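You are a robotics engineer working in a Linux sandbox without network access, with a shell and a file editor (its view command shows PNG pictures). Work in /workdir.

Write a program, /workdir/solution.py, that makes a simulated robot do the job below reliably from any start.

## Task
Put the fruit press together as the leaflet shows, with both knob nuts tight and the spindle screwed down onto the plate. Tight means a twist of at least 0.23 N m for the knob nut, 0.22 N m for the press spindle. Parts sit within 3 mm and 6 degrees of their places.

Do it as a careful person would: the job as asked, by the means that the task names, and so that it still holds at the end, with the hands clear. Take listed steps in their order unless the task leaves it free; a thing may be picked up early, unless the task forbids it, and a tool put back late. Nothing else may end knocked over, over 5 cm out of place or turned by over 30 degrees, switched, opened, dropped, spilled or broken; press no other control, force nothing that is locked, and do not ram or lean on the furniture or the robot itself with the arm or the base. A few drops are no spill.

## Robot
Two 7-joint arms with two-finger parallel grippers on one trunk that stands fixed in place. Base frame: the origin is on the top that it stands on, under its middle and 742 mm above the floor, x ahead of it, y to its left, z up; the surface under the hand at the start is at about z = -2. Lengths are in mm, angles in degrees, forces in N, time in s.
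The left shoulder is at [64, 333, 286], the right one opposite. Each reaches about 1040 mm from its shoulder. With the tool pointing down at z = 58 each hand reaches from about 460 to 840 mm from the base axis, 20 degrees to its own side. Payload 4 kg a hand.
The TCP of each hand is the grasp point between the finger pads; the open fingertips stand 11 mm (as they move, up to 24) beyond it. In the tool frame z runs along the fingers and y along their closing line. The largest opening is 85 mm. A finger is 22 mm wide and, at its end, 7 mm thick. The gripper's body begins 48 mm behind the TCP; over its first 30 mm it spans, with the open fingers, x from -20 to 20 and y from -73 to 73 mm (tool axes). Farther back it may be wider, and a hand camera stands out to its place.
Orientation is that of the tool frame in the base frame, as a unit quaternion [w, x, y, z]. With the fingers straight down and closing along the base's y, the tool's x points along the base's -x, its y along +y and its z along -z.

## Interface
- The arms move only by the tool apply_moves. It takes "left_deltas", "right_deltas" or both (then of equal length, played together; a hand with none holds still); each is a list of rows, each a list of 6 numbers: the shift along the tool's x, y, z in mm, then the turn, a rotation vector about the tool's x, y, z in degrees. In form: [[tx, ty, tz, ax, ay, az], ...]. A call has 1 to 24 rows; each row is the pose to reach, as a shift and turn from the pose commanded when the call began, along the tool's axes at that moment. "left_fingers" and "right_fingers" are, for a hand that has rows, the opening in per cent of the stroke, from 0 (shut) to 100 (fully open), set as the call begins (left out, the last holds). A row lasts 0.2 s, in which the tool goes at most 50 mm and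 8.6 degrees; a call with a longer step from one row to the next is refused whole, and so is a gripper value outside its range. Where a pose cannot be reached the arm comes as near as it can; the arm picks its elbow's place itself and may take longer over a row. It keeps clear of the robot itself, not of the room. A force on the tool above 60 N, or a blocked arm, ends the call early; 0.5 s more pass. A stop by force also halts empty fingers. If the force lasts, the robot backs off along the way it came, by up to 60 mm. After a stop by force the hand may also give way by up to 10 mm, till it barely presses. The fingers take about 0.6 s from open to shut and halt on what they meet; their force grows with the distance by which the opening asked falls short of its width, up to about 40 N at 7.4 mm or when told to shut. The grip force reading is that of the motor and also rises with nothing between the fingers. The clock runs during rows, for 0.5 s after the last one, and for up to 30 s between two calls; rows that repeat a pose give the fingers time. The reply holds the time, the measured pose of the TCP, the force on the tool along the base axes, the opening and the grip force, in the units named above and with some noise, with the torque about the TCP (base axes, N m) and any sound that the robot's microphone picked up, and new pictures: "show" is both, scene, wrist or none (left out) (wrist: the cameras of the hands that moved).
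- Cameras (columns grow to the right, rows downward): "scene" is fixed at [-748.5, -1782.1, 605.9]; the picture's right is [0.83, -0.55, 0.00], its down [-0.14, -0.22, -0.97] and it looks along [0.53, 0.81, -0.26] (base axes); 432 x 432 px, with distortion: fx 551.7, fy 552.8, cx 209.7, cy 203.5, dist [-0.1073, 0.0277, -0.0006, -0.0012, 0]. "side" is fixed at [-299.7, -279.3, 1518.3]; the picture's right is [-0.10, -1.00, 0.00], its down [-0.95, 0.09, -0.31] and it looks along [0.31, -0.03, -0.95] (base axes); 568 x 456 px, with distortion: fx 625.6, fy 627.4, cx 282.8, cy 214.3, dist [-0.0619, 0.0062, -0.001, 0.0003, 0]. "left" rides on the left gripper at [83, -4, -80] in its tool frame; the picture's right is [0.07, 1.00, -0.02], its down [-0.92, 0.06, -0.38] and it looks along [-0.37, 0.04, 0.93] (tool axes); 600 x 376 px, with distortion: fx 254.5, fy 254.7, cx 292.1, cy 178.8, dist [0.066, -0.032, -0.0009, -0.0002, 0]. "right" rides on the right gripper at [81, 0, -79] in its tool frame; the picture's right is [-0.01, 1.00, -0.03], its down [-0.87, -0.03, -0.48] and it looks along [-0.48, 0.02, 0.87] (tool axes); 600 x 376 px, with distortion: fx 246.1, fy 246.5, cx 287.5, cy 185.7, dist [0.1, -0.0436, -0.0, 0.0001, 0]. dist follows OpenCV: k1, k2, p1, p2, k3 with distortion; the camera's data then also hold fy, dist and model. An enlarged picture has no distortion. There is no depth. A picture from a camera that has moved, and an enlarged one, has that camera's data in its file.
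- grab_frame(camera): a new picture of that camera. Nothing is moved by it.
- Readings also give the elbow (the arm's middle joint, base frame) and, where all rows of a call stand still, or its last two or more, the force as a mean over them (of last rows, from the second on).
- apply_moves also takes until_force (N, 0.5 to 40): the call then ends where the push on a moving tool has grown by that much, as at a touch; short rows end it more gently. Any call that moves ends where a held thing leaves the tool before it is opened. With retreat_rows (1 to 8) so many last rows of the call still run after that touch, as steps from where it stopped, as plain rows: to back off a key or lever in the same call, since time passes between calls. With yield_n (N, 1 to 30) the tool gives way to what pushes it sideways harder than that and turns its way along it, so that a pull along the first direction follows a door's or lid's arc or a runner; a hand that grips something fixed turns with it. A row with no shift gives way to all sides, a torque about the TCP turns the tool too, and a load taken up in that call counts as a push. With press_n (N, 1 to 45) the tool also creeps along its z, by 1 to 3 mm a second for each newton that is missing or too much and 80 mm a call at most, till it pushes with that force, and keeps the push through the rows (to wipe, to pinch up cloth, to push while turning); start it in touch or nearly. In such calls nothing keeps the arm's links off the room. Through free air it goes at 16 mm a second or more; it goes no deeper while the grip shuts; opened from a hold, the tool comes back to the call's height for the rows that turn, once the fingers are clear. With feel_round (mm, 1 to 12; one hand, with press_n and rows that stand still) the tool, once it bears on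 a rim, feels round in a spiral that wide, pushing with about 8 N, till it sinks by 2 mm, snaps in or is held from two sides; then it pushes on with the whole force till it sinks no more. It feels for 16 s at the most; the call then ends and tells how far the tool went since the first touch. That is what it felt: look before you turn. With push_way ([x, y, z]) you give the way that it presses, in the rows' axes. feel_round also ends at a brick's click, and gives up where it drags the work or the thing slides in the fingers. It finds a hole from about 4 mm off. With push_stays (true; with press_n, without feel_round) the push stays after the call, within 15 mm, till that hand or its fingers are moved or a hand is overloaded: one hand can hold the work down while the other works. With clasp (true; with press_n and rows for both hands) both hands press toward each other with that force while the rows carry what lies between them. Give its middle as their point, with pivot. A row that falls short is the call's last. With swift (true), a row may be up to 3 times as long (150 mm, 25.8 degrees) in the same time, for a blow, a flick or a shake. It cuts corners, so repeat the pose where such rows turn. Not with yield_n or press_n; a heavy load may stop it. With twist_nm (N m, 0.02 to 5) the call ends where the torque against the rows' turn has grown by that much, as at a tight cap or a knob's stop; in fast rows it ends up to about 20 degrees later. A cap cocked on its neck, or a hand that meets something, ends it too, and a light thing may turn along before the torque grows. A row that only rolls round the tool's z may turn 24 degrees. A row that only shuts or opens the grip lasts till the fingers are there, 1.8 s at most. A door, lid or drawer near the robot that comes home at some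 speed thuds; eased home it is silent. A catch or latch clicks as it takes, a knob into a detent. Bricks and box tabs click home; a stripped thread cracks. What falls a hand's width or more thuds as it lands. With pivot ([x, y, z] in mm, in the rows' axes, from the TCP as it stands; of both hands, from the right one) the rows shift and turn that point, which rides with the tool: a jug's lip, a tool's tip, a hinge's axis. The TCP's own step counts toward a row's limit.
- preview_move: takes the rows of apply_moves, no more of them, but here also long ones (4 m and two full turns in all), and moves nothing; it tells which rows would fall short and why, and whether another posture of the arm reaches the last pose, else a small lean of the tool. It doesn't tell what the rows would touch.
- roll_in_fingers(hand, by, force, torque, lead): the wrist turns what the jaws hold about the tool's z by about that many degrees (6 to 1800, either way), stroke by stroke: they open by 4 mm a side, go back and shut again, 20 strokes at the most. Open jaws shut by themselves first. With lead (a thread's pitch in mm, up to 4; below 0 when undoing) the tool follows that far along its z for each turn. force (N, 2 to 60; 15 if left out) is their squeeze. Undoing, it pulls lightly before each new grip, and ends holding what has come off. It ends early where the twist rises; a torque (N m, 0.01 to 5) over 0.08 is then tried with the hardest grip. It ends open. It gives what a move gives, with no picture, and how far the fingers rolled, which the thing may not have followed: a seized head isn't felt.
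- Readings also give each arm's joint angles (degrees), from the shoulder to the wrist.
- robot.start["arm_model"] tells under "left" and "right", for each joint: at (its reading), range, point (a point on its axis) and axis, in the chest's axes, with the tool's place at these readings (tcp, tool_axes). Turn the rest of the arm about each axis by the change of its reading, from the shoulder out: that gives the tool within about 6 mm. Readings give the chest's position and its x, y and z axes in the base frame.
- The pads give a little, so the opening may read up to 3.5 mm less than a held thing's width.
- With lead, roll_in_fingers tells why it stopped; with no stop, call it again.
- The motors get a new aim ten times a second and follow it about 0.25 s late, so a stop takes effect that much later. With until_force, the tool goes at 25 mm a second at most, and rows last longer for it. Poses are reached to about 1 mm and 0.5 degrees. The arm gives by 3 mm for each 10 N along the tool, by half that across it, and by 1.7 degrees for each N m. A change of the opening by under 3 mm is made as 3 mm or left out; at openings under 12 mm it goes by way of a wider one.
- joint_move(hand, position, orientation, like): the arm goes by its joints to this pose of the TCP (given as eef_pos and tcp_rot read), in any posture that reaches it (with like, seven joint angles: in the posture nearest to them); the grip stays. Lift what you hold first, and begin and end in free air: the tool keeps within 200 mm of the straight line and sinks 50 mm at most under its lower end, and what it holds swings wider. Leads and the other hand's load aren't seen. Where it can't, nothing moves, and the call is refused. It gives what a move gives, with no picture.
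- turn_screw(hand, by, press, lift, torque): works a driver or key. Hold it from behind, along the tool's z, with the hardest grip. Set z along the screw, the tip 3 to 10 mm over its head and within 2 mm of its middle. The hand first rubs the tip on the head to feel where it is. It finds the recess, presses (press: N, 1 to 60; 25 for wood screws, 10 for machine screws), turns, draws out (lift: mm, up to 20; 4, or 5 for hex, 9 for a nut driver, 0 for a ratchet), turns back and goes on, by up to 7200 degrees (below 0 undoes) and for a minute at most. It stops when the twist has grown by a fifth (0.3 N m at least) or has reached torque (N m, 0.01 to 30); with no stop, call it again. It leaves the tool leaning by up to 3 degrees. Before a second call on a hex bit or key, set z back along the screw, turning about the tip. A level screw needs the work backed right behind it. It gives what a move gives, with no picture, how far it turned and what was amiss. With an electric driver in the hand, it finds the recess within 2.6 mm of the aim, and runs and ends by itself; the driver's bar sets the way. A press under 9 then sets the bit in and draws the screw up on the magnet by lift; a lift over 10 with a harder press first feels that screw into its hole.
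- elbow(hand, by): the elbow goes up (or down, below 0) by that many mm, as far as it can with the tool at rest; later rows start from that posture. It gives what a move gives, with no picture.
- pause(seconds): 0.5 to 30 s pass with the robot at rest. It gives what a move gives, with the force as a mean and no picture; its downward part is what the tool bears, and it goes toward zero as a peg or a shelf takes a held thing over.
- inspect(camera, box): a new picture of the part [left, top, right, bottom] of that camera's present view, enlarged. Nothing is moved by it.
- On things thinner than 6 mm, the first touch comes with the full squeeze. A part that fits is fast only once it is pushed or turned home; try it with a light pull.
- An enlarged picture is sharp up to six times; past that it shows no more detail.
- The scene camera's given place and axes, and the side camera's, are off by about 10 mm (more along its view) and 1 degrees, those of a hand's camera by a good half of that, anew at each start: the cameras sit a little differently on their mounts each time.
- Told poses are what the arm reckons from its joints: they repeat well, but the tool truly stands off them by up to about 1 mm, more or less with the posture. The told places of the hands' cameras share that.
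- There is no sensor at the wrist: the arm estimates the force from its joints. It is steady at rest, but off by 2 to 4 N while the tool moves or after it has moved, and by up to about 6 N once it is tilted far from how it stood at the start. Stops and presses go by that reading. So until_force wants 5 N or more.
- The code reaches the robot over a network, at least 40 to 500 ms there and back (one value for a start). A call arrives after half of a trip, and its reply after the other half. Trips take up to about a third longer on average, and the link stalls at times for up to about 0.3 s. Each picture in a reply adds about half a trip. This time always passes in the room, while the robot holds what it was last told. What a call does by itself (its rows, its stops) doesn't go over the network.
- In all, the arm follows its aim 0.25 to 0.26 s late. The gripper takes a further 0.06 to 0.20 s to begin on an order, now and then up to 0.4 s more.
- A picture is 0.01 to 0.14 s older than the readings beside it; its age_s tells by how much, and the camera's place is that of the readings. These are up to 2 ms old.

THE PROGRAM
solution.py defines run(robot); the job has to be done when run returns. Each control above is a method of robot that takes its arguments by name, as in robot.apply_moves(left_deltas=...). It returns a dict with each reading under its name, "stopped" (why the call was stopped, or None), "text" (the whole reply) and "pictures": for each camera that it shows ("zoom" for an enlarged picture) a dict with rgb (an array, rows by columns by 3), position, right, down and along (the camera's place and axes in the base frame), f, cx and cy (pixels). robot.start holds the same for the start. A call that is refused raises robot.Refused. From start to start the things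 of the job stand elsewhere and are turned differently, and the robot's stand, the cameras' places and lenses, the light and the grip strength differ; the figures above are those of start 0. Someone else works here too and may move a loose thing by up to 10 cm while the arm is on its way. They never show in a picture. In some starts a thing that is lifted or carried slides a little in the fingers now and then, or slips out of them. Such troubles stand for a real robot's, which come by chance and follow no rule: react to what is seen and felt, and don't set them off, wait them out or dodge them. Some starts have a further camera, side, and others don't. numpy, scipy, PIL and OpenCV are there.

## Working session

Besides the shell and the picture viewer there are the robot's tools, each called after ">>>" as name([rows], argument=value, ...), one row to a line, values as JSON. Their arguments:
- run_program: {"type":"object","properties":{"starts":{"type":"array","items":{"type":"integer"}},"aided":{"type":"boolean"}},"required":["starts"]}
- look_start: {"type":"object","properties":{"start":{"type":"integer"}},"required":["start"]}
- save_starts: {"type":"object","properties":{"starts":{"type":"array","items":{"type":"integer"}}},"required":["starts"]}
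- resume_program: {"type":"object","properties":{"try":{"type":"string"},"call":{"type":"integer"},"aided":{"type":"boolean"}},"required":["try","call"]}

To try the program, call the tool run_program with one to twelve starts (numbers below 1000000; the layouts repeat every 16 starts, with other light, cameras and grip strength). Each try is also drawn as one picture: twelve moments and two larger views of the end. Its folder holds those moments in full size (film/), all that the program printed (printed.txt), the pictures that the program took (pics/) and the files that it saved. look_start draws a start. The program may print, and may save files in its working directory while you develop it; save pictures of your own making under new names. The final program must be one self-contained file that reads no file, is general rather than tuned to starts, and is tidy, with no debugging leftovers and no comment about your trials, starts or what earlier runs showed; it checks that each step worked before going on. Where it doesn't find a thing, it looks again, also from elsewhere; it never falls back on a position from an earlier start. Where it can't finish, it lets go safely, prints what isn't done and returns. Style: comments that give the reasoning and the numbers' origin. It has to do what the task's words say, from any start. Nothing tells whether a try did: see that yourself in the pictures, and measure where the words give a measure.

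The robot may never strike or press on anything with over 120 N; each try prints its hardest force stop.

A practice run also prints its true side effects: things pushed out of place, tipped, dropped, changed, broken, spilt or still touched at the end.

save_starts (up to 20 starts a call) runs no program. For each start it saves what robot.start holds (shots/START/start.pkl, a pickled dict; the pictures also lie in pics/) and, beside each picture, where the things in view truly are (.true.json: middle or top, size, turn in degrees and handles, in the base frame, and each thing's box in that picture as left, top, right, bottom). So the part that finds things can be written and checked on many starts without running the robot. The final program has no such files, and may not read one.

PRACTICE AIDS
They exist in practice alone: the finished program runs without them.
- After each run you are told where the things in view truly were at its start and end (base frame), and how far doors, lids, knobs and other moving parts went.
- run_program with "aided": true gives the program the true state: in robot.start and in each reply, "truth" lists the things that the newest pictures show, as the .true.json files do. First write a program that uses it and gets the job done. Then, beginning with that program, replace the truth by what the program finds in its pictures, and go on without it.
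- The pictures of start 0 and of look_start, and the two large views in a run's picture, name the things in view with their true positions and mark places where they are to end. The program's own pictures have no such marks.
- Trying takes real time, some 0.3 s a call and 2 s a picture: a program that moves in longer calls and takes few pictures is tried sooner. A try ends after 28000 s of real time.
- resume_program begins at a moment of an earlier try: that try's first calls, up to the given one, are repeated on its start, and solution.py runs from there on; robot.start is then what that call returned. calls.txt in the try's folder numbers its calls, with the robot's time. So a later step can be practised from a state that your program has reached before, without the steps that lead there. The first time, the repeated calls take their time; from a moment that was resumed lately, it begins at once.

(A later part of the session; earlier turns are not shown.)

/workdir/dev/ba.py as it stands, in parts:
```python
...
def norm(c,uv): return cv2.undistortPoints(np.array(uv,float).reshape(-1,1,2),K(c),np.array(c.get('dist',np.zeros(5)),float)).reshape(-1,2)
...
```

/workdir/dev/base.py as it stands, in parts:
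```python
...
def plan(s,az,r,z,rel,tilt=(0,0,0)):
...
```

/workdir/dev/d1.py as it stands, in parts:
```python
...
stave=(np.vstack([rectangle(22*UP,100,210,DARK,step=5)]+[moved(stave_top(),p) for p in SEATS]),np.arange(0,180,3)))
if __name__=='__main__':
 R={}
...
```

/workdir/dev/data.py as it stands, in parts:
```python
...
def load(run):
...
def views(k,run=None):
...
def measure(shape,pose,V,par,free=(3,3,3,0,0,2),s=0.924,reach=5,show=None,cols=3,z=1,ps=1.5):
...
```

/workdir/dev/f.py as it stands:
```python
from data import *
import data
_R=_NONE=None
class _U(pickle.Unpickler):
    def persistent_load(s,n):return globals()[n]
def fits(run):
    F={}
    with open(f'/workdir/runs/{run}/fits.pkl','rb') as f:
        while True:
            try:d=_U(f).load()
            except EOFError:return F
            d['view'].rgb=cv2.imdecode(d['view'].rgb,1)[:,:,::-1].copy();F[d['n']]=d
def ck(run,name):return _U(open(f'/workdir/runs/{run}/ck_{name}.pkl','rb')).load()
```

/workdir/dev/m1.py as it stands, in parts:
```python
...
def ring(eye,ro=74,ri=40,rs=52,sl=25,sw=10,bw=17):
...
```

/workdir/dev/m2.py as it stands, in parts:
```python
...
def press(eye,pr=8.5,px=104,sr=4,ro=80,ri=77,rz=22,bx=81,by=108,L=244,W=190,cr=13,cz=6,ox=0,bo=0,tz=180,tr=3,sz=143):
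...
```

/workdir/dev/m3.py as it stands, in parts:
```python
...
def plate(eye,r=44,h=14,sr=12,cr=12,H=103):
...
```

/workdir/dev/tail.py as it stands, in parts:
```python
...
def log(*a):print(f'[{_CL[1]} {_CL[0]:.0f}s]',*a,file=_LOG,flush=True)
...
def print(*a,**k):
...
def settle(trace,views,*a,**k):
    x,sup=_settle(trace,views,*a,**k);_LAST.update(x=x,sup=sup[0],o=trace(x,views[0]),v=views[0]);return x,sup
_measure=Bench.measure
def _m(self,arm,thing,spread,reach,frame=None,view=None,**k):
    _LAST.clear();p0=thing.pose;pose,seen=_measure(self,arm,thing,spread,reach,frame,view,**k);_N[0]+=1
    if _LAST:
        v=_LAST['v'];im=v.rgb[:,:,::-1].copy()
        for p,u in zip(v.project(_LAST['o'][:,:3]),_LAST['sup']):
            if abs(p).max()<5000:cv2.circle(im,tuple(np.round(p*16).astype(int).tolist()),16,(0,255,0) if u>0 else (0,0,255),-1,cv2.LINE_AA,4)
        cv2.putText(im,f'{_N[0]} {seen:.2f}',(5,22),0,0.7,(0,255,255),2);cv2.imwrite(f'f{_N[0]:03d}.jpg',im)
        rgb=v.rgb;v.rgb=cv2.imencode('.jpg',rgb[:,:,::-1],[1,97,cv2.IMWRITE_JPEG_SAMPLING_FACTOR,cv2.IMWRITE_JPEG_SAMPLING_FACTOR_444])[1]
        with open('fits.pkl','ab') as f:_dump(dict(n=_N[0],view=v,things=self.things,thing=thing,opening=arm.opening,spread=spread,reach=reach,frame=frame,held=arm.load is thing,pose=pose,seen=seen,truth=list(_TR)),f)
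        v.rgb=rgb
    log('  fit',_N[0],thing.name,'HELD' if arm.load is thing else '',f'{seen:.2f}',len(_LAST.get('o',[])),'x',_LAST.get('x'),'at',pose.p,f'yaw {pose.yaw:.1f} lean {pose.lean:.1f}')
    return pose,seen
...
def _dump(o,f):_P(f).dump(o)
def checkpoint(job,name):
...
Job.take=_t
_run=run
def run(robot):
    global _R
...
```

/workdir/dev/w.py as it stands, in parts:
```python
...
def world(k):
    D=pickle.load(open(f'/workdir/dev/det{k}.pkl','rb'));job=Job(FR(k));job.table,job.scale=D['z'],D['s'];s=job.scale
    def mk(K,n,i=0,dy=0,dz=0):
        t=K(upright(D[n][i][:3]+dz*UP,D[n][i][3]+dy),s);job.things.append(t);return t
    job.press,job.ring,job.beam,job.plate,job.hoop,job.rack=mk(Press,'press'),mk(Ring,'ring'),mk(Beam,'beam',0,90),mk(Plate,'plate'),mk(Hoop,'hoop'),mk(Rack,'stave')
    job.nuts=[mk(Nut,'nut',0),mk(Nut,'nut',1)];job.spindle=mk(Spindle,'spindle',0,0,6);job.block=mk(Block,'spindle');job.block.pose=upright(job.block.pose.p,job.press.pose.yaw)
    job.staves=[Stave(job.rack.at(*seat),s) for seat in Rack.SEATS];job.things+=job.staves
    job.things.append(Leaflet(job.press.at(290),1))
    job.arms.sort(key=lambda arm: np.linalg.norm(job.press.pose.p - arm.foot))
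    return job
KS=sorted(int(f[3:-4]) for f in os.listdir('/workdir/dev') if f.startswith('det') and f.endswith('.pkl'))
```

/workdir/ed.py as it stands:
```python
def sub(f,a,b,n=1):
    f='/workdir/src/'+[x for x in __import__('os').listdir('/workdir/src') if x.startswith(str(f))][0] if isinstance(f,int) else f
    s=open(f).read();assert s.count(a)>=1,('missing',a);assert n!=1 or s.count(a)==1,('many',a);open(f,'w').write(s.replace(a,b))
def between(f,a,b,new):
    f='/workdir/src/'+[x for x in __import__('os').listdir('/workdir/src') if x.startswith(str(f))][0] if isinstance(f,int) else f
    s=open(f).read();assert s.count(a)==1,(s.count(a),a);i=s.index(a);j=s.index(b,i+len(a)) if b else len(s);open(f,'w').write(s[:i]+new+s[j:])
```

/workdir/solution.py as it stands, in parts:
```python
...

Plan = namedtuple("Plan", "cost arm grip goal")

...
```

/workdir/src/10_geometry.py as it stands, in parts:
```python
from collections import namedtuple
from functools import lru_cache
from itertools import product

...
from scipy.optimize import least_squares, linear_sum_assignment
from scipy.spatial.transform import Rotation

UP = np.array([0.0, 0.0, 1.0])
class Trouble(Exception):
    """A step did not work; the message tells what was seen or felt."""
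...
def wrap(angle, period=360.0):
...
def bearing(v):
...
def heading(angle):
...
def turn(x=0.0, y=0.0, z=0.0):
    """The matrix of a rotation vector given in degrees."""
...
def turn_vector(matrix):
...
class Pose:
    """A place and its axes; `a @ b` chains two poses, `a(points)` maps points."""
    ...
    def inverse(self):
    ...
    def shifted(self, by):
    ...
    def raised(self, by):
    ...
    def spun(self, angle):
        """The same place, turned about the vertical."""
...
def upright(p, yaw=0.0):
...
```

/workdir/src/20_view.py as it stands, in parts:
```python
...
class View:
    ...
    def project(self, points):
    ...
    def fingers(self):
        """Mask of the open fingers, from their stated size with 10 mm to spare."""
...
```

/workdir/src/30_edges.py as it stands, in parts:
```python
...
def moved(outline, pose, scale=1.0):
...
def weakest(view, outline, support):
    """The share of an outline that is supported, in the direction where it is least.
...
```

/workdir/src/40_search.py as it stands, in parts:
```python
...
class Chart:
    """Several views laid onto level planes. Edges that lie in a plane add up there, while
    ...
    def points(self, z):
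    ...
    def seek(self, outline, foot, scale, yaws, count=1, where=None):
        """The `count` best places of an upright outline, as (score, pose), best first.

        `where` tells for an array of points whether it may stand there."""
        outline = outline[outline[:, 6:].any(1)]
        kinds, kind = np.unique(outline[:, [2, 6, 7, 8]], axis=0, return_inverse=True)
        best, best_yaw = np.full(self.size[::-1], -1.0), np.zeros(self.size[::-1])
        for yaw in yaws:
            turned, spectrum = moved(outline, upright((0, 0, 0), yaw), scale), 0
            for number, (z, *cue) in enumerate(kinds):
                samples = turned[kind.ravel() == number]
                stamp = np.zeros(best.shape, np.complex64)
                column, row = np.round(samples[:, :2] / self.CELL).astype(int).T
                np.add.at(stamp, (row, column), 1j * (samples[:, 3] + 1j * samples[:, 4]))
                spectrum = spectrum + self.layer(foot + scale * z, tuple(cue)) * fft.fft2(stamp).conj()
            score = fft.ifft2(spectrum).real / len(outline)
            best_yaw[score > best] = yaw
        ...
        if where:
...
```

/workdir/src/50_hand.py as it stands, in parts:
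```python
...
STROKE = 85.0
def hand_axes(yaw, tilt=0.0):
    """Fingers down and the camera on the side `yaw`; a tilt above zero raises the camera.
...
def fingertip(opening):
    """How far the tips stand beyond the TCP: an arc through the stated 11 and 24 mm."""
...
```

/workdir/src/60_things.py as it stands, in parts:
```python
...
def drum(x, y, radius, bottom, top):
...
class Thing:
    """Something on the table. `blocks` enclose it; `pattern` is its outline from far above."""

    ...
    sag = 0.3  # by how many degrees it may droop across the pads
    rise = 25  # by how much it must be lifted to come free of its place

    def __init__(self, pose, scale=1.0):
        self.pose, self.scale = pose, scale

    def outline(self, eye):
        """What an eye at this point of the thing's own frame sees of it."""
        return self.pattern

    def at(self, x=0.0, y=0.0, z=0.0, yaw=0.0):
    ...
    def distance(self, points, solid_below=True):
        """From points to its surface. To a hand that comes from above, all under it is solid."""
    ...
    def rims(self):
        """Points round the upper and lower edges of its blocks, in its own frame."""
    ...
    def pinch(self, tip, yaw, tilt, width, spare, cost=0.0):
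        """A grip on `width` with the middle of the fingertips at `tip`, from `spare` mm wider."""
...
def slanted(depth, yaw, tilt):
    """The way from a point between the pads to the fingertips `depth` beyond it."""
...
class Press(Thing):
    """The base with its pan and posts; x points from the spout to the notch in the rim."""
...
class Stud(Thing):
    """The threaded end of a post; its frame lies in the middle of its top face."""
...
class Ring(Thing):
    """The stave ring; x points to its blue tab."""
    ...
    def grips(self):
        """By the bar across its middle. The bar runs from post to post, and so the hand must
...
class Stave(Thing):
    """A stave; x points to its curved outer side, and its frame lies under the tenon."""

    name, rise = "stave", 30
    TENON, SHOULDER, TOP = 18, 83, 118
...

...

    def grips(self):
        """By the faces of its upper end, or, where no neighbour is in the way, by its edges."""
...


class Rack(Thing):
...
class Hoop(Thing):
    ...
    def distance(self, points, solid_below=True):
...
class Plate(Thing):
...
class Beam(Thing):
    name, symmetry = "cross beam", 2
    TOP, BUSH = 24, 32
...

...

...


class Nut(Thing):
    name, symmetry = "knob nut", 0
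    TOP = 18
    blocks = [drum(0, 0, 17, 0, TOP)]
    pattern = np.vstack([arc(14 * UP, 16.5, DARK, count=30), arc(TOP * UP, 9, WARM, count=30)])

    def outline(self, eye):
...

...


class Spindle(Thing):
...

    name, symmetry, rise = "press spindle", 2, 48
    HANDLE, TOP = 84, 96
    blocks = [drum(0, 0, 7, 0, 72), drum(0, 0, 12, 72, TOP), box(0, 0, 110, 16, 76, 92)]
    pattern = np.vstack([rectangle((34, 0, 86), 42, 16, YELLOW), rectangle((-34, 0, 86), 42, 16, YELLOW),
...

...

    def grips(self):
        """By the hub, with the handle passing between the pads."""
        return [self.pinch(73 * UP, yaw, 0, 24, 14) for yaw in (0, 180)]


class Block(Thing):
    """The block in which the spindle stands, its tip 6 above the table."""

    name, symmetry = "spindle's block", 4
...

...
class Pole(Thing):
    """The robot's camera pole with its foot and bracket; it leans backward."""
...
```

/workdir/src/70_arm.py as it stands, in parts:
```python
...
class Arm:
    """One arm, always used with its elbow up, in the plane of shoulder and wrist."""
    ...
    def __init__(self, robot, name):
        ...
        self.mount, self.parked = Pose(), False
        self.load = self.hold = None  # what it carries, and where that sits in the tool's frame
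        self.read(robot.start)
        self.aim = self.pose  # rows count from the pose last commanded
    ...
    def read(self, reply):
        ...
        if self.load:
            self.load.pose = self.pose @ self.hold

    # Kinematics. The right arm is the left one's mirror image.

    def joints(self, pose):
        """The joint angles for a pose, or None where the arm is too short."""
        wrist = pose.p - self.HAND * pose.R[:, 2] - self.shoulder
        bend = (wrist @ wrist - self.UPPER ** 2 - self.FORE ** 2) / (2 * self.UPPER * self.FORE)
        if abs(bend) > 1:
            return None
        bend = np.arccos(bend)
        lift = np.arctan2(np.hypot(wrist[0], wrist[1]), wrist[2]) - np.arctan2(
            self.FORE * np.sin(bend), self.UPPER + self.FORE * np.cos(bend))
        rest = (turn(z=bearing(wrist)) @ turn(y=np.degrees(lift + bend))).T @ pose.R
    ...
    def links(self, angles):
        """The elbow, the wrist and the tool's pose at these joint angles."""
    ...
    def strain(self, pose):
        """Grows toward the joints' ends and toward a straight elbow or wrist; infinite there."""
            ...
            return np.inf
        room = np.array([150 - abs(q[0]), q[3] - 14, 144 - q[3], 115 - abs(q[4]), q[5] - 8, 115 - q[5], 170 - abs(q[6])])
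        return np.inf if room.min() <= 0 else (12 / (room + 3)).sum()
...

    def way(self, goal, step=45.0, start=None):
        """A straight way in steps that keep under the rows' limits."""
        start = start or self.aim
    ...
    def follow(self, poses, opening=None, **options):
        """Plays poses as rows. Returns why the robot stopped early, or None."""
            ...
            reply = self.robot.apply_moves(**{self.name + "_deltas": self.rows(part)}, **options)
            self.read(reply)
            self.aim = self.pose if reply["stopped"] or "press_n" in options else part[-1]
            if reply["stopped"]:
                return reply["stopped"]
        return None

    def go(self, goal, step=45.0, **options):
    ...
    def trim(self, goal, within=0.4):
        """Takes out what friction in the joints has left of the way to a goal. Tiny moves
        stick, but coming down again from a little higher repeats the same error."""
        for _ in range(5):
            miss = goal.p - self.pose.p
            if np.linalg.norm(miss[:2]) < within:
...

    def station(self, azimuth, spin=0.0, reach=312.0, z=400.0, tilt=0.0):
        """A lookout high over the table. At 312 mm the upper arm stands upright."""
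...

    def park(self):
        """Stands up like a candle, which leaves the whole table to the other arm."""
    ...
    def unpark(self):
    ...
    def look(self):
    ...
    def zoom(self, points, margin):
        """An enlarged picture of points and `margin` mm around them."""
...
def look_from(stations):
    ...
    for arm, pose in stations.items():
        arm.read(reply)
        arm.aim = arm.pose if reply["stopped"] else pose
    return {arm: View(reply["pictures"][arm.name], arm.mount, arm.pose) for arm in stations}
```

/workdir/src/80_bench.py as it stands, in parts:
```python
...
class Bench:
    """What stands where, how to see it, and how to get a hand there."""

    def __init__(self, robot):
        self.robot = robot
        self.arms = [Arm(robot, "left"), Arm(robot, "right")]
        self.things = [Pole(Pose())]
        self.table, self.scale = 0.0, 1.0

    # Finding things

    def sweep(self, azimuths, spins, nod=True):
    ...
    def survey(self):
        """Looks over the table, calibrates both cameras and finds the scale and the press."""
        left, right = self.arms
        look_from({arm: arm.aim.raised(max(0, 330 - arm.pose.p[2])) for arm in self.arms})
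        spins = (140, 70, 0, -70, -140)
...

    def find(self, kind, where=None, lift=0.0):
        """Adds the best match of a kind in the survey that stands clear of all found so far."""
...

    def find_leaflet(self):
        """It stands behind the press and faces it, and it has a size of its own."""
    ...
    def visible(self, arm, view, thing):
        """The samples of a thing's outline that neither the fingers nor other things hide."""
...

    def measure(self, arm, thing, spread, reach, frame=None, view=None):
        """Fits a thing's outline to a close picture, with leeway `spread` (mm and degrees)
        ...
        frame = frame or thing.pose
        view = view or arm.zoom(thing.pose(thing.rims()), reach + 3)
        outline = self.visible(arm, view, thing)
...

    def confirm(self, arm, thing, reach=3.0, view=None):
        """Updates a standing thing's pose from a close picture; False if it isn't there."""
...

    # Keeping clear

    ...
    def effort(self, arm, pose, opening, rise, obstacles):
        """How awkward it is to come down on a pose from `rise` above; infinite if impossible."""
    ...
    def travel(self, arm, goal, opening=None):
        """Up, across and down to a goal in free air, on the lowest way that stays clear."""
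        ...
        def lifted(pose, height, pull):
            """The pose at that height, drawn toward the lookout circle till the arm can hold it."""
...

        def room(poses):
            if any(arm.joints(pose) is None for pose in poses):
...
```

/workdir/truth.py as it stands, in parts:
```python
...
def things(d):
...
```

```bash
cd /workdir && cp -r src src_bak1 && python3 - <<'EOF'
from ed import *
# ---------------- things
sub(60,'''    rise = 25  # by how much it must be lifted to come free of its place
''','''    swivel = 1.5  # by how many degrees it may swing between them
    rise = 25  # by how much it must be lifted to come free of its place
    play = 2.0  # by how much it may miss its counterpart and still slide in
''')
sub(60,'''        self.pose, self.scale = pose, scale

    def outline''','''        self.pose, self.scale = pose, scale
        self.stood = pose  # where it was last picked up

    def outline''')
sub(60,'name, rise = "stave", 30','name, rise, play = "stave", 30, 0.7')
sub(60,'name, symmetry = "cross beam", 2','name, symmetry, play = "cross beam", 2, 1.2')
between(60,'class Nut(Thing):','    blocks = [drum(0, 0, 17','''class Nut(Thing):
    name, symmetry, play = "knob nut", 0, 1.2
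    TOP = 18
    LEAD_IN, PITCH = 3.2, 1.3  # how far it drops onto its stud unturned, and then with each turn
    DUCK = 0  # by how much the open fingers must rise to turn back round it
''')
between(60,'    name, symmetry, rise = "press spindle"','    blocks = [drum(0, 0, 7, 0, 72)','''    name, symmetry, rise, play = "press spindle", 2, 48, 2.5
    sag = swivel = 0  # it hangs plumb, which is truer than what its short hub can show
    HANDLE, TOP = 84, 96
    LEAD_IN, PITCH, DUCK = 10, 7.6, 30
''')
between(60,'        """By the hub, with the handle passing','\n\nclass Block','''        """By the hub, with the handle passing between the pads."""
        return [self.pinch(slanted(11, yaw, tilt) + self.HANDLE * UP, yaw, tilt, 24, 14)
                for yaw in (0, 180) for tilt in range(-32, 33, 8)]
''')
# ---------------- arm
sub(70,'''        self.load = self.hold = None  # what it carries, and where that sits in the tool's frame
''','''        self.load = self.grip = self.hold = None  # what it carries, how, and where in the tool's frame
''')
sub(70,'''            self.load.pose = self.pose @ self.hold

''','''            self.load.pose = self.pose @ self.hold

    def note(self, reply, aim):
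        """Takes in the reply to a move toward `aim`. Returns why it stopped early, or None."""
        self.read(reply)
        self.aim = aim if aim and not reply["stopped"] else self.pose
        if self.load and ("left the tool" in reply["text"] or self.opening < self.grip.width - 7):
            load, self.load = self.load, None
            load.pose = upright((*load.pose.p[:2], load.stood.p[2]), load.pose.yaw)
            raise Trouble(f"the {load.name} slipped out of the fingers")
        return reply["stopped"]

''')
sub(70,'170 - abs(q[6])','168 - abs(q[6])')
sub(70,'''    def way(self, goal, step=45.0, start=None):
        """A straight way in steps that keep under the rows' limits."""''','''    def way(self, goal, step=45.0, start=None):
        """A straight way in steps that keep under the rows' limits."""''')
sub(70,'''            self.read(reply)
            self.aim = self.pose if reply["stopped"] or "press_n" in options else part[-1]
            if reply["stopped"]:
                return reply["stopped"]
        return None
''','''            if self.note(reply, None if "press_n" in options else part[-1]):
                return reply["stopped"]
        return None

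    def roll(self, angle, step, pitch=0.0, **options):
        """Turns about the tool's own axis, following a thread of that pitch."""
        angles = np.linspace(0, angle, 1 + int(np.ceil(abs(angle) / step)))[1:]
        return self.follow([self.aim @ upright(pitch * a / 360 * UP, a) for a in angles], **options)
''')
between(70,'        for _ in range(5):\n            miss = goal.p','    def station','''        point = self.hold.p if self.load else np.zeros(3)
        for _ in range(5):
            miss, skew = goal(point) - self.pose(point), turn_vector(goal.R @ self.pose.R.T)[2]
            if np.linalg.norm(miss[:2]) < within and abs(skew) < within:
                break
            aim = self.aim.shifted(0.7 * miss).spun(0.7 * skew)
            self.follow([aim.raised(z) for z in (5, 8, 5.3, 2.7, 0, 0)])

    def set_fingers(self, opening):
        self.follow([self.aim] * 4, opening)

    def shut(self, thing, grip):
        """The pads give, so the opening may read up to 3.5 mm under the width."""
        self.set_fingers(0)
        if not -4.5 < self.opening - grip.width < 2.5:
            raise Trouble(f"the fingers shut to {self.opening} mm, which doesn't suit the {thing.name}")

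    def swing(self, goal):
        """Moves joint by joint, which unlike rows doesn't let the elbow drift aside. Arcs of
        at most 80 degrees keep within the 200 mm from the straight line that are allowed."""
        start, end = self.angles, self.joints(goal)
        stages = [(self.links(q)[2], q) for q in np.linspace(start, end, 2 + int(abs(end[0] - start[0]) / 80))[1:-1]]
        for pose, angles in stages + [(goal, end)]:
            x, y, z, w = Rotation.from_matrix(pose.R).as_quat()
            stopped = self.note(self.robot.joint_move(hand=self.name, position=pose.p.tolist(),
                                                      orientation=[w, x, y, z], like=angles.tolist()), pose)
            if stopped:
                raise Trouble(f"the {self.name} arm was stopped ({stopped})")

''')
sub(70,'''    def park(self):''','''    def facing(self, point, distance, yaw, slant=0.0):
        """The pose from which the camera looks down on a point, 15 degrees off the tool's
        axis: that is near the picture's middle, yet clear of the fingers."""
        axes, eye = hand_axes(yaw, 15 + slant), self.first.tool.inverse()(self.first.eye.p)
        return Pose(point - axes @ (eye + distance * turn(y=-15)[:, 2]), axes)

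    def park(self):''')
sub(70,'''        arm.read(reply)
        arm.aim = arm.pose if reply["stopped"] else pose
''','''        arm.note(reply, pose)
''')
# ---------------- bench
sub(80,'''        left, right = self.arms
''','''        self.things = [Pole(Pose())]
        left, right = sorted(self.arms, key=lambda arm: arm.name)
        for arm in self.arms:
            arm.unpark()
''')
between(80,'    def find(self, kind','    def find_leaflet','''    def vacant(self, points, *without):
        """Whether points are away from the middles of all things known so far."""
        return np.all([np.linalg.norm((points - thing.pose.p)[..., :2], axis=-1) > 28
                       for thing in self.things if thing not in without], axis=0)

    def find(self, kind, where=None, lift=0.0):
        """Adds the best match of a kind in the survey."""
        yaws = np.arange(0, 360 / kind.symmetry, 3) if kind.symmetry else [0]
        _, pose = self.chart.seek(kind.pattern, self.table + lift * self.scale, self.scale, yaws, 1, where or self.vacant)[0]
        self.things.append(kind(pose, self.scale))
        return self.things[-1]

''')
sub(80,'''    def measure(self, arm, thing, spread, reach, frame=None, view=None):''','''    def measure(self, arm, thing, spread, reach, frame=None):''')
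sub(80,'''        view = view or arm.zoom(''','''        view = arm.zoom(''')
between(80,'    def confirm(self, arm','    # Keeping clear','''    def confirm(self, arm, thing, reach=3.0):
        """Updates a standing thing's pose from a close picture; False if it isn't there."""
        spread = (reach / 2, reach / 2, 0.5, 0, 0, reach / 2 if thing.symmetry else 0)
        pose, seen = self.measure(arm, thing, spread, reach)
        if seen > self.SEEN:
            thing.pose = pose
        return seen > self.SEEN

    def confirm_hold(self, arm):
        """Updates where the load sits in the fingers, which leave it free only in their own
        plane. If it isn't where it was, it may have slid, so a wider search follows."""
        thing, pads = arm.load, arm.pose @ Pose((0, 0, fingertip(arm.opening) - 10))
        for spread, reach in (((1.5, 1, 1, thing.sag, thing.swivel, 0.5), 4), ((4, 1, 5, thing.sag, 4, 0.5), 12)):
            pose, seen = self.measure(arm, thing, spread, reach, pads)
            if seen > self.SEEN:
                arm.hold, thing.pose = arm.pose.inverse() @ pose, pose
                return True
        return False

    def pinpoint(self, thing, stance):
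        """Updates a round thing's place from two opposite sides, so that what is left of the
        camera's error cancels; False if it isn't seen. stance(yaw) gives the hand's pose."""
        arm = self.arms[0]
        costs = np.array([self.effort(arm, stance(yaw), STROKE, 0, self.obstacles(arm)) for yaw in range(0, 360, 15)])
        costs = costs[:12] + costs[12:]
        if costs.min() == np.inf:
            raise Trouble(f"the hand can't look at the {thing.name} from two sides")
        sights = {}
        for pose, sign in sorted(((stance(15 * costs.argmin() + 90 + 90 * sign), sign) for sign in (-1, 1)),
                                 key=lambda side: abs(arm.joints(side[0])[6] - arm.angles[6])):
            self.travel(arm, pose, STROKE)
            view = arm.zoom(thing.pose(thing.rims()), 10)
            sights[view] = self.visible(arm, view, thing), sign
        if min(len(outline) for outline, _ in sights.values()) < 15:
            return False

        def trace(x, view):
            outline, sign = sights[view]
            return moved(outline, Pose(x[:3] + sign * np.r_[x[3:], 0]))
        x, supports = settle(trace, list(sights), (2, 2, 2, 0.4, 0.4), 5)
        seen = np.mean([weakest(view, trace(x, view), support) for view, support in zip(sights, supports)])
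        if seen > self.SEEN:
            thing.pose = thing.pose.shifted(x[:3])
        return seen > self.SEEN

    def lookouts(self, arm, point, distance=360):
        """The easiest pose from which to look down on a point, and the easiest on another side."""
        obstacles = self.obstacles(arm)
        poses = [(self.effort(arm, pose, STROKE, 0, obstacles) + abs(slant) / 5, pose)
                 for yaw, slant in product(range(0, 360, 20), range(-45, 31, 15))
                 for pose in [arm.facing(point, distance, yaw, slant)]]
        poses = [pose for cost, pose in sorted(poses, key=lambda option: option[0]) if cost < np.inf]
        return poses[:1] + [pose for pose in poses if abs(wrap(pose.yaw - poses[0].yaw)) > 75][:1]

    def spot(self, arm, thing):
        """Searches the hand camera's present picture for a thing, and checks the best matches
        in close pictures. A holder and all that stands in it may have moved as one."""
        view = arm.look()
        middle = view.eye.p + view.eye.R[:, 2] * (self.table - view.eye.p[2]) / view.eye.R[2, 2]
        chart = Chart([view], middle - 330, middle + 330)
        groups = [([other for other in self.things if holder.distance(other.pose.p) < 0], range(-48, 49, 4))
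                  for holder in self.things if isinstance(holder, (Rack, Block)) and holder.distance(thing.pose.p) < 0]
        groups.append(([thing], np.arange(0, 360 / thing.symmetry, 4) if thing.symmetry else [0]))
        for group, yaws in groups:
            was, origin = [member.pose for member in group], Pose(group[0].pose.p).inverse()
            pattern = np.vstack([moved(member.pattern, origin @ member.pose, member.scale) for member in group])
            for score, pose in chart.seek(pattern, self.table, 1.0, yaws, 2, lambda points: self.vacant(points, *group)):
                for member, old in zip(group, was):
                    member.pose = pose @ origin @ old
                if score > 0.1 and self.confirm(arm, thing, 8):
                    return True
            for member, old in zip(group, was):
                member.pose = old
        return False

    def refind(self, arm, thing):
        """Looks for a thing from above its last place, then from above the rest of the kit."""
        searched = []
        for point in sorted([thing.pose.p, *self.spread], key=lambda p: np.linalg.norm(p - thing.pose.p)):
            if all(np.linalg.norm(point - other) > 150 for other in searched):
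                for pose in self.lookouts(arm, point)[:1 if searched else 2]:
                    self.travel(arm, pose, STROKE)
                    if self.spot(arm, thing):
                        return
                searched.append(point)
                arm = self.arms[0]
        raise Trouble(f"the {thing.name} is nowhere to be seen")

''')
sub(80,'''    def __init__(self, robot):
        self.robot = robot
        self.arms = [Arm(robot, "left"), Arm(robot, "right")]
        self.things = [Pole(Pose())]
''','''    SEEN = 0.42  # chance edges support up to a third of an outline, its own ones over half

    def __init__(self, robot):
        self.robot = robot
        self.arms = [Arm(robot, "left"), Arm(robot, "right")]
        self.things, self.spread = [], []  # all that is known; the places where the kit was laid out
''')
between(80,'        def room(poses):',None,'''        def room(poses, opening):
            if any(arm.joints(pose) is None for pose in poses):
                return -np.inf
            return min(self.gaps(arm, pose, opening, obstacles).min() for pose in poses)

        # 170 mm passes over the crate, the funnel and whatever else isn't charted. The swing
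        # across is less exact than the straight legs, so it keeps 25 mm off.
        hang = arm.pose.p[2] - arm.load.pose.p[2] if arm.load else 24
        before, after = arm.opening, opening or arm.opening
        ends, best = np.minimum([room([arm.aim], before), room([goal], after)], 20) - 1, (-np.inf,)
        for pull, extra in product((0, 0.5, 1), range(0, 181, 30)):
            first, last = (lifted(pose, self.table + 170 + hang + extra, pull) for pose in (arm.aim, goal))
            if room([first, last], before) == -np.inf:
                continue
            a, b = arm.joints(first) + arm.angles - arm.joints(arm.aim), arm.joints(last)
            across = [arm.links(q)[2] for q in np.linspace(a, b, 2 + int(np.abs((b - a) * (3, 3, 3, 3, 1, 1, 1)).max() / 6))]
            gaps = np.array([room(arm.way(first, 20), before), room(arm.way(goal, 20, last), after), room(across, before)])
            lack = np.minimum(gaps - np.r_[ends, 25], 0).sum()
            if (gaps > np.r_[np.minimum(ends, 0), 8]).all() and lack > best[0]:
                best = lack, first, last
            if lack == 0:
                break
        if best[0] == -np.inf:
            raise Trouble(f"the {arm.name} hand has no clear way")
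        _, first, last = best
        if np.linalg.norm(first.p - arm.aim.p) > 1:
            arm.go(first, 30)
        arm.swing(last)
        arm.go(goal, 14, opening=opening)  # slow enough for a force stop to end under 120 N
''')
sub(40,'''        kinds, kind = np.unique(outline[:, [2, 6, 7, 8]], axis=0, return_inverse=True)''','''        kinds, kind = np.unique(np.c_[outline[:, 2].round(), outline[:, 6:]], axis=0, return_inverse=True)''')
sub(10,'from collections import namedtuple\nfrom functools import lru_cache\n','from collections import Counter, namedtuple\nfrom functools import lru_cache, partial\n')
sub(10,'from scipy.spatial.transform','from scipy.spatial import Delaunay\nfrom scipy.spatial.transform')
EOF
cat > src/90_job.py <<'EOF'
# ------------------------------------------------------------------------------ fitting

# A Place tells which arms may set a thing at a pose. On its way down the thing meets its
# counterpart `gate` above that pose. A loose counterpart, the `guide`, is looked at again at the
# last moment. The fingers let go `short` above the pose, after a clockwise turn by `stroke`.
Place = namedtuple("Place", "arms pose gate guide short stroke", defaults=(0, None, 0, 0))
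Plan = namedtuple("Plan", "cost arm grip goal")


class Fitter(Bench):
    """Takes things, sets them in and screws them tight."""

    HOVER = 70  # from this far above a grip the camera sees the thing between the fingers
    TOUCH = 12  # N; three times the error of the force reading
    TIGHT = 0.5  # N m; twice what is asked, as a single reading errs by up to 0.2

    def __init__(self, robot):
        super().__init__(robot)
        self.tried = Counter()

    @staticmethod
    def approach(thing, arm, grip):
        """Grips from much the same side count as one when it comes to trying another."""
        return thing, arm, round((thing.pose @ grip.pose).yaw / 60) % 6

    def plans(self, thing, place, ghosts=()):
        """All ways to take a thing and set it at a place, best first."""
        turns = range(0, 360, 360 // thing.symmetry if thing.symmetry and not place.stroke else 20)
        plans = []
        for arm in place.arms:
            obstacles, known = self.obstacles(arm, thing), {}

            def setting(pose, opening):
                key = tuple(np.round(np.r_[pose.p, 100 * pose.R[:, 0]]))
                if key not in known:
                    known[key] = self.effort(arm, pose, opening, max(place.gate + 25, self.HOVER), [*obstacles, *ghosts])
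                return known[key]
            for grip in thing.grips():
                start = thing.pose @ grip.pose
                taking = (self.effort(arm, start, grip.opening, max(thing.rise + 30, self.HOVER), obstacles) + grip.cost
                          + 4 * self.tried[self.approach(thing, arm, grip)] + 7 * self.arms.index(arm))
                for goal in map(place.pose.spun, turns if taking < np.inf else ()):
                    cost = taking + max(setting(goal.raised(place.short).spun(-angle) @ grip.pose, grip.opening)
                                        for angle in range(0, place.stroke + 1, 20))
                    if cost < np.inf:
                        spin = abs(arm.joints(goal.raised(place.short) @ grip.pose)[6] - arm.joints(start)[6])
                        plans.append(Plan(cost + spin / 200, arm, grip, goal))
        return sorted(plans, key=lambda plan: plan.cost)

    def take(self, thing, plan):
        arm, grip = plan.arm, plan.grip
        self.tried[self.approach(thing, arm, grip)] += 1
        self.travel(arm, (thing.pose @ grip.pose).raised(self.HOVER), grip.opening)
        for reach, height in ((8, 38), (3, 0)):
            if not self.confirm(arm, thing, reach):
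                self.refind(arm, thing)
                raise Trouble(f"the {thing.name} had to be looked for")
            arm.go((thing.pose @ grip.pose).raised(height), 5, until_force=self.TOUCH)
        arm.trim(thing.pose @ grip.pose, 0.8)
        arm.shut(thing, grip)
        arm.load, arm.grip, arm.hold, thing.stood = thing, grip, arm.pose.inverse() @ thing.pose, thing.pose
        arm.go(arm.aim.raised(thing.rise + 30), 10)
        self.confirm_hold(arm)

    def put(self, arm, place):
        """Sets the load in and lets go. If it catches on a rim, it is lifted and tried again,
        first as it is then seen, next a little to each side."""
        thing, guide = arm.load, place.guide or Thing(Pose())
        seat = guide.pose.inverse() @ place.pose

        def above(height, offset=(0, 0, 0)):
            return (guide.pose @ seat @ Pose(offset)).raised(height) @ arm.hold.inverse()
        self.travel(arm, above(place.gate + 25))
        self.confirm_hold(arm)
        for offset in [np.zeros(3)] * 2 + [thing.play * heading(angle) for angle in (0, 180, 90, 270)]:
            arm.go(above(place.gate + 4), 6)
            if place.guide:
                self.confirm(arm, guide)
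            self.confirm_hold(arm)
            arm.trim(above(place.gate + 4, offset))
            if (self.catch if place.stroke else self.sink)(arm, place._replace(pose=guide.pose @ seat)):
                self.release(arm, arm.grip.opening)
                thing.pose = upright((*(guide.pose @ seat).p[:2], thing.pose.p[2] if place.stroke else
                                      (guide.pose @ seat).p[2]), thing.pose.yaw)
                return
        raise Trouble(f"the {thing.name} doesn't go in")

    def sink(self, arm, place):
        """Lowers the load till it bears on something; True if that is as deep as it should be."""
        def height():
            return arm.load.pose.p[2] - place.pose.p[2] - place.short
        arm.follow(arm.way(arm.aim.raised(-height() - 5), 3), until_force=self.TOUCH)
        if height() < 4:
            self.confirm_hold(arm)  # it might have stayed on the rim while the fingers slid on
        return height() < 4

    def catch(self, arm, place):
        """Drops a thread into its lead-in and turns it under a light push; True if it then
        holds against a pull."""
        thing, start = arm.load, arm.aim
        push = dict(press_n=8, push_way=(-arm.aim.R[2]).tolist())
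        arm.follow([arm.aim] * (10 + int(place.gate)), **push)
        if thing.pose.p[2] > place.pose.p[2] + max(place.gate / 2, 2.2):
            arm.go(start, 4)
            return False
        axis, step = Pose(place.pose.p), 20 if start.lean > 179.9 else 8
        turns = [axis.spun(-angle) @ axis.inverse() for angle in np.linspace(0, place.stroke, 2 + place.stroke // step)]
        arm.follow([about @ arm.aim for about in turns[1:]], **push)
        # The push has left the robot's aim about 3 mm too deep, so 8 mm up pull with some 15 N.
        depth = arm.pose.p[2]
        arm.follow([arm.aim.raised(z) for z in (2, 4, 6, 8, 8, 8)])
        if arm.pose.p[2] < depth + 2:
            return True
        arm.go(turns[-1] @ start, 4)
        arm.follow([about @ start for about in turns[::-1]])
        return False

    def release(self, arm, opening):
        arm.load = None
        arm.set_fingers(opening)
        arm.go(arm.aim.raised(self.HOVER), 12)

    def stopovers(self, thing):
        """Places to set a thing down meanwhile. A stave stands only in the rack. The table is
        known to be bare only between the parts of the kit and right beside the thing."""
        if isinstance(thing, (Stave, Spindle)):
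            seats = [other.stood for other in self.things if type(other) is type(thing)
                     and self.vacant(other.stood.p, *(t for t in self.things if type(t) is not type(thing)))]
            return [Place(self.arms, seat.spun(angle), thing.rise - 10) for seat in [thing.pose] + seats for angle in (0, 180)]
        grid = self.chart.points(self.table)[::8, ::8].reshape(-1, 3)
        grid = grid[(Delaunay(np.array(self.spread)[:, :2]).find_simplex(grid[:, :2]) >= 0)
                    | (np.linalg.norm(grid - thing.pose.p, axis=1) < 60)]
        options = []
        for yaw in range(0, 360 // thing.symmetry, 30) if thing.symmetry else [0]:
            cover = grid[:, None] + upright((0, 0, 0), yaw)(np.vstack([thing.rims() * (k, k, 0) for k in (0, 0.5, 1)])[::2])
            room = np.min([other.distance(cover).min(1) for other in self.obstacles(self.arms[0], thing)], axis=0)
            worth = np.minimum(room, 40) - np.abs(np.linalg.norm(grid - self.arms[0].foot, axis=1) - 420) / 10
            options += [(worth[i], upright(grid[i], yaw)) for i in np.flatnonzero(room > 8)]
        return [Place(self.arms, pose) for _, pose in sorted(options, key=lambda option: -option[0])]

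    def carry(self, thing, place):
        """Brings a thing to a place, by way of a stopover if no grip suits both ends."""
        plans = self.plans(thing, place)
        for stopover in () if plans else self.stopovers(thing):
            if self.plans(thing, stopover) and self.plans(type(thing)(stopover.pose, self.scale), place):
                self.carry(thing, stopover)
                plans = self.plans(thing, place)
                break
        if not plans:
            raise Trouble(f"no grip on the {thing.name} suits its place")
        self.take(thing, plans[0])
        self.put(plans[0].arm, place._replace(pose=plans[0].goal))
        return plans[0].arm

    def install(self, thing, place):
        """Brings a thing to its place, unless it is already there, and sees that it sits there."""
        if np.linalg.norm((thing.pose.p - place.pose.p)[:2]) > 15:
            arm = self.carry(thing, place)
        else:
            arm, thing.pose = self.arms[0], upright(place.pose.p, thing.pose.yaw)
            self.travel(arm, self.lookouts(arm, thing.pose.p + thing.height * UP, 260)[0], STROKE)
        if not self.confirm(arm, thing, 4):
            raise Trouble(f"the {thing.name} isn't seen in its place")

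    def tighten(self, thing, seat):
        """Screws a caught thread down to the height `seat` in half turns, and tight."""
        arm, pitch, idle = self.arms[0], thing.PITCH * self.scale, []
        grip = min(thing.grips(), key=lambda grip: (grip.cost, abs(grip.pose.yaw)))
        azimuth = bearing(thing.pose.p - arm.foot)
        for stroke in range(30):
            # Each stroke ends with the camera a quarter turn clockwise from the arm's plane.
            angle = 150 + wrap(thing.pose.yaw - azimuth - 60, 180) if thing.symmetry or stroke else 180
            thing.pose = upright(thing.pose.p, azimuth - 90 + angle)
            # A stop comes 0.25 s late, so the last stretch is turned slowly. Rolling makes the
            # elbow drift, and only rolling back at the same rate undoes that.
            step = 22.5 if thing.pose.p[2] - pitch * angle / 360 > seat + 1.5 else 5
            if stroke == 0 or abs(arm.angles[2]) > 135:
                self.travel(arm, (thing.pose @ grip.pose).raised(38), grip.opening)
            else:
                arm.roll(-(arm.aim.yaw - thing.pose.yaw) % 360 * -1, step)
            pose, seen = self.measure(arm, thing, (0, 0, 1.5, 0, 0, 3 * bool(thing.symmetry)), 4)
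            if seen > self.SEEN:
                thing.pose = pose
            arm.go(thing.pose @ grip.pose, 6)
            idle.append(arm.torque[2])
            arm.shut(thing, grip)
            start = arm.pose.yaw
            tight = arm.roll(angle, step, pitch, twist_nm=0.4) and self.bites(arm, np.mean(idle))
            turned = (start - arm.pose.yaw + 30) % 360 - 30
            thing.pose = thing.pose.spun(-turned).raised(-pitch * turned / 360)
            if tight:
                self.release(arm, grip.opening)
                if thing.pose.p[2] > seat + 3:
                    raise Trouble(f"the {thing.name} is fast {thing.pose.p[2] - seat:.0f} mm above its seat")
                return
            arm.set_fingers(grip.opening)
            if thing.DUCK:
                arm.go(arm.aim.raised(thing.DUCK), 16)
        raise Trouble(f"the {thing.name} doesn't come tight")

    def bites(self, arm, idle):
        """Turns on in small steps; True once the twist has come up to TIGHT."""
        for _ in range(10):
            arm.follow([arm.aim @ upright((0, 0, 0), 2)] * 2)
            if arm.torque[2] - idle > self.TIGHT:
                return True
        return False

    def recover(self):
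        """Puts back what a hand still holds, and brings the hands up into free air."""
        for arm in self.arms:
            try:
                if arm.load:
                    arm.go(arm.aim.raised(30), 6)
                    self.put(arm, Place([arm], arm.load.stood, arm.load.rise - 10))
                elif not arm.parked:
                    arm.set_fingers(max(arm.opening + 8, 20))
                    if arm.strain(arm.aim.raised(self.HOVER)) < np.inf and arm.aim.p[2] < 300:
                        arm.go(arm.aim.raised(self.HOVER), 12)
            except (Trouble, self.robot.Refused) as trouble:
                print(f"While backing off: {trouble}")


# ------------------------------------------------------------------------------ the job

class Job(Fitter):
    """The leaflet's steps. Each may be called again after it has run into trouble."""

    # The slot at the tab comes first. Those next to the posts follow while there is still
    # room for the fingers beside them.
    SLOTS = (0, 90, 270, 180, 45, 315, 135, 225)

    def steps(self):
        return [("finding the parts", self.lay_out), ("the stave ring", self.set_ring),
                *[(f"stave {number + 1}", partial(self.set_stave, number)) for number in range(8)],
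                ("the hoop", self.set_hoop), ("the plate", self.set_plate), ("the beam", self.set_beam),
                *[(f"knob nut {number + 1}", partial(self.set_nut, number)) for number in range(2)],
                ("the spindle", self.set_spindle)]

    def lay_out(self):
        self.survey()
        self.ring, self.beam, self.plate, self.hoop, rack, block = map(self.find, (Ring, Beam, Plate, Hoop, Rack, Block))
        self.staves = [Stave(rack.at(*seat), self.scale) for seat in Rack.SEATS]
        self.things += self.staves
        self.nuts = [self.find(Nut), self.find(Nut)]
        self.spindle = self.find(Spindle, lambda points: block.distance(points) < -32 * self.scale, 6)
        self.spread = [thing.pose.p for thing in self.things[1:]]
        self.find_leaflet()
        self.gauge_posts()

    def gauge_posts(self):
        """The two studs fix the press's place far better than its outline does."""
        arm = self.arms[0]
        for pose in self.lookouts(arm, self.press.pose.p, 400):
            self.travel(arm, pose, STROKE)
            if self.confirm(arm, self.press, 8):
                break
        else:
            raise Trouble("the press base isn't where it seemed to be")
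        self.studs = [Stud(self.press.at(0, y, Press.STUD), self.scale) for y in Press.POSTS]
        for stud in self.studs:
            if not self.pinpoint(stud, lambda yaw: Pose(stud.pose.p + 35 * UP, hand_axes(yaw))):
                raise Trouble("a post's stud isn't seen")
        first, second = (stud.pose.p for stud in self.studs)
        print('studs', first, second, np.linalg.norm(second - first) - np.ptp(Press.POSTS) * self.scale, self.table, self.scale)
        if abs(np.linalg.norm(second - first) - np.ptp(Press.POSTS) * self.scale) > 2.5:
            raise Trouble("the studs don't seem to be as far apart as the beam's holes")
        self.press.pose = upright((first + second) / 2 - Press.STUD * self.scale * UP, bearing(second - first) - 90)

    def on_axis(self, z, gate, **more):
        """A place on the press's axis. Only the main arm has measured where that is."""
        return Place(self.arms[:1], self.press.at(z=z), gate * self.scale, **more)

    def slot(self, angle):
        pose = self.ring.at(*Ring.SLOTS * heading(angle)[:2], Ring.TOP - Stave.TENON, angle)
        return Place(self.arms, pose, Stave.TENON * self.scale, self.ring)

    def set_ring(self):
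        self.install(self.ring, self.on_axis(Press.FLOOR, Press.RIM - Press.FLOOR))
        self.sort_staves()

    def sort_staves(self):
        """Shares the staves out to the slots so that the wrists have the easiest time."""
        ghosts = [Stave(self.slot(angle).pose, self.scale) for angle in self.SLOTS]
        costs = [[min([plan.cost for plan in self.plans(stave, self.slot(angle), ghosts[:number])], default=500 - 20 * number)
                  for stave in self.staves] for number, angle in enumerate(self.SLOTS)]
        self.staves = [self.staves[index] for index in linear_sum_assignment(costs)[1]]

    def set_stave(self, number):
        self.install(self.staves[number], self.slot(self.SLOTS[number]))

    def set_hoop(self):
        """The fingers meet the staves' tops before the hoop is down, so it slides the rest of
        the way. It is then patted down and nudged to the middle as needed."""
        arm, hoop, seat = self.arms[0], self.hoop, self.press.at(z=Press.FLOOR + 90)
        if np.linalg.norm((hoop.pose.p - seat.p)[:2]) > 15:
            self.carry(hoop, Place(self.arms, self.ring.at(z=90), 35 * self.scale, self.ring, 24.5 * self.scale))
        for _ in range(6):
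            hoop.pose = Pose((*hoop.pose.p[:2], seat.p[2]))
            seen = self.pinpoint(hoop, partial(arm.facing, seat.p, 240))
            off = hoop.pose.p - seat.p
            print('hoop', seen, off)
            if not seen or off[2] > 1.7:
                self.pat_hoop(arm, seat)
            elif np.linalg.norm(off[:2]) > 1.6:
                self.nudge_hoop(arm, seat, bearing(off))
            else:
                return
        raise Trouble("the hoop doesn't settle on the staves' shoulders")

    def pat_hoop(self, arm, seat):
        """Pushes the hoop down in four gaps between the staves, where its rim lies open. With
        the hand at 45 degrees to them, one corner of the shut fingertips points into each."""
        gaps = self.ring.pose.yaw + 22.5 + np.array([0, 180, 90, 270])
        yaw = min(gaps + 45, key=lambda yaw: arm.strain(Pose(seat.p, hand_axes(yaw))))
        top = np.r_[self.hoop.pose.p[:2], seat.p[2] + self.hoop.height + fingertip(0)]
        for number, gap in enumerate(gaps):
            corner = turn(z=yaw) @ (np.sign(heading(gap - yaw)) * (11, 7, 0))
            pose = Pose(top + 56.5 * self.scale * heading(gap) + corner, hand_axes(yaw))
            if number == 0:
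                self.travel(arm, pose.raised(self.HOVER), 0)
            arm.go(pose.raised(40), 30)
            arm.follow(arm.way(pose.raised(-3), 3), until_force=self.TOUCH)
            print('pat', arm.pose.p - pose.p)
            arm.go(pose.raised(40), 15)

    def nudge_hoop(self, arm, seat, side):
        """Pushes the hoop inward from that side, with the narrow flank of the shut fingers."""
        point = seat.p + (Hoop.OUTER * self.scale + 11) * heading(side) + (12 + fingertip(0)) * UP
        pose = min((Pose(point, hand_axes(side + half)) for half in (0, 180)), key=arm.strain)
        self.travel(arm, pose.shifted(6 * heading(side)).raised(self.HOVER), 0)
        arm.go(pose.shifted(6 * heading(side)), 5, until_force=self.TOUCH)
        arm.follow(arm.way(pose, 1) + [pose] * 2, until_force=self.TOUCH)
        arm.follow([pose.shifted(5 * heading(side)).raised(z) for z in (0, 0, 10, 30, 50, 70)])

    def set_plate(self):
        """The plate has play in the basket, so it is set again until it is under the spindle."""
        arm, place = self.arms[0], self.on_axis(Press.FLOOR + Ring.TOP, Stave.TOP - Stave.TENON)
        for _ in range(4):
            if np.linalg.norm((self.plate.pose.p - place.pose.p)[:2]) < 15:
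                self.plate.pose = Pose((*self.plate.pose.p[:2], place.pose.p[2]))
                seen = self.pinpoint(self.plate, partial(arm.facing, place.pose.p, 300))
                print('plate', seen, self.plate.pose.p - place.pose.p)
                if seen and np.linalg.norm((self.plate.pose.p - place.pose.p)[:2]) < 1.7:
                    return
            self.carry(self.plate, place)
        raise Trouble("the plate doesn't stay in the basket's middle")

    def set_beam(self):
        self.install(self.beam, self.on_axis(Press.SHOULDER, Press.STUD - Press.SHOULDER))

    def screw(self, thing, mouth, seat):
        """Starts a thread at its mouth, unless it is already there, and runs it down to a seat."""
        lead_in = thing.LEAD_IN * self.scale
        if np.linalg.norm((thing.pose.p - mouth.p)[:2]) > 1 or thing.pose.p[2] < seat.p[2] - 10:
            self.carry(thing, Place(self.arms[:1], mouth.raised(-lead_in), lead_in, stroke=180))
        self.tighten(thing, seat.p[2])

    def set_nut(self, number):
        self.screw(self.nuts[number], self.studs[number].pose, self.press.at(z=Press.SHOULDER + Beam.TOP))

    def set_spindle(self):
        self.screw(self.spindle, self.press.at(z=Press.SHOULDER + Beam.BUSH),
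                   self.press.at(z=Press.FLOOR + Ring.TOP + Plate.TOP))

    def work(self, name, step):
        """Tries a step up to six times; True once it has worked."""
        for _ in range(6):
            try:
                step()
                return True
            except (Trouble, self.robot.Refused) as trouble:
                print(f"Trouble with {name}: {trouble}")
                self.recover()
        return False


def run(robot):
    job = Job(robot)
    steps = job.steps()
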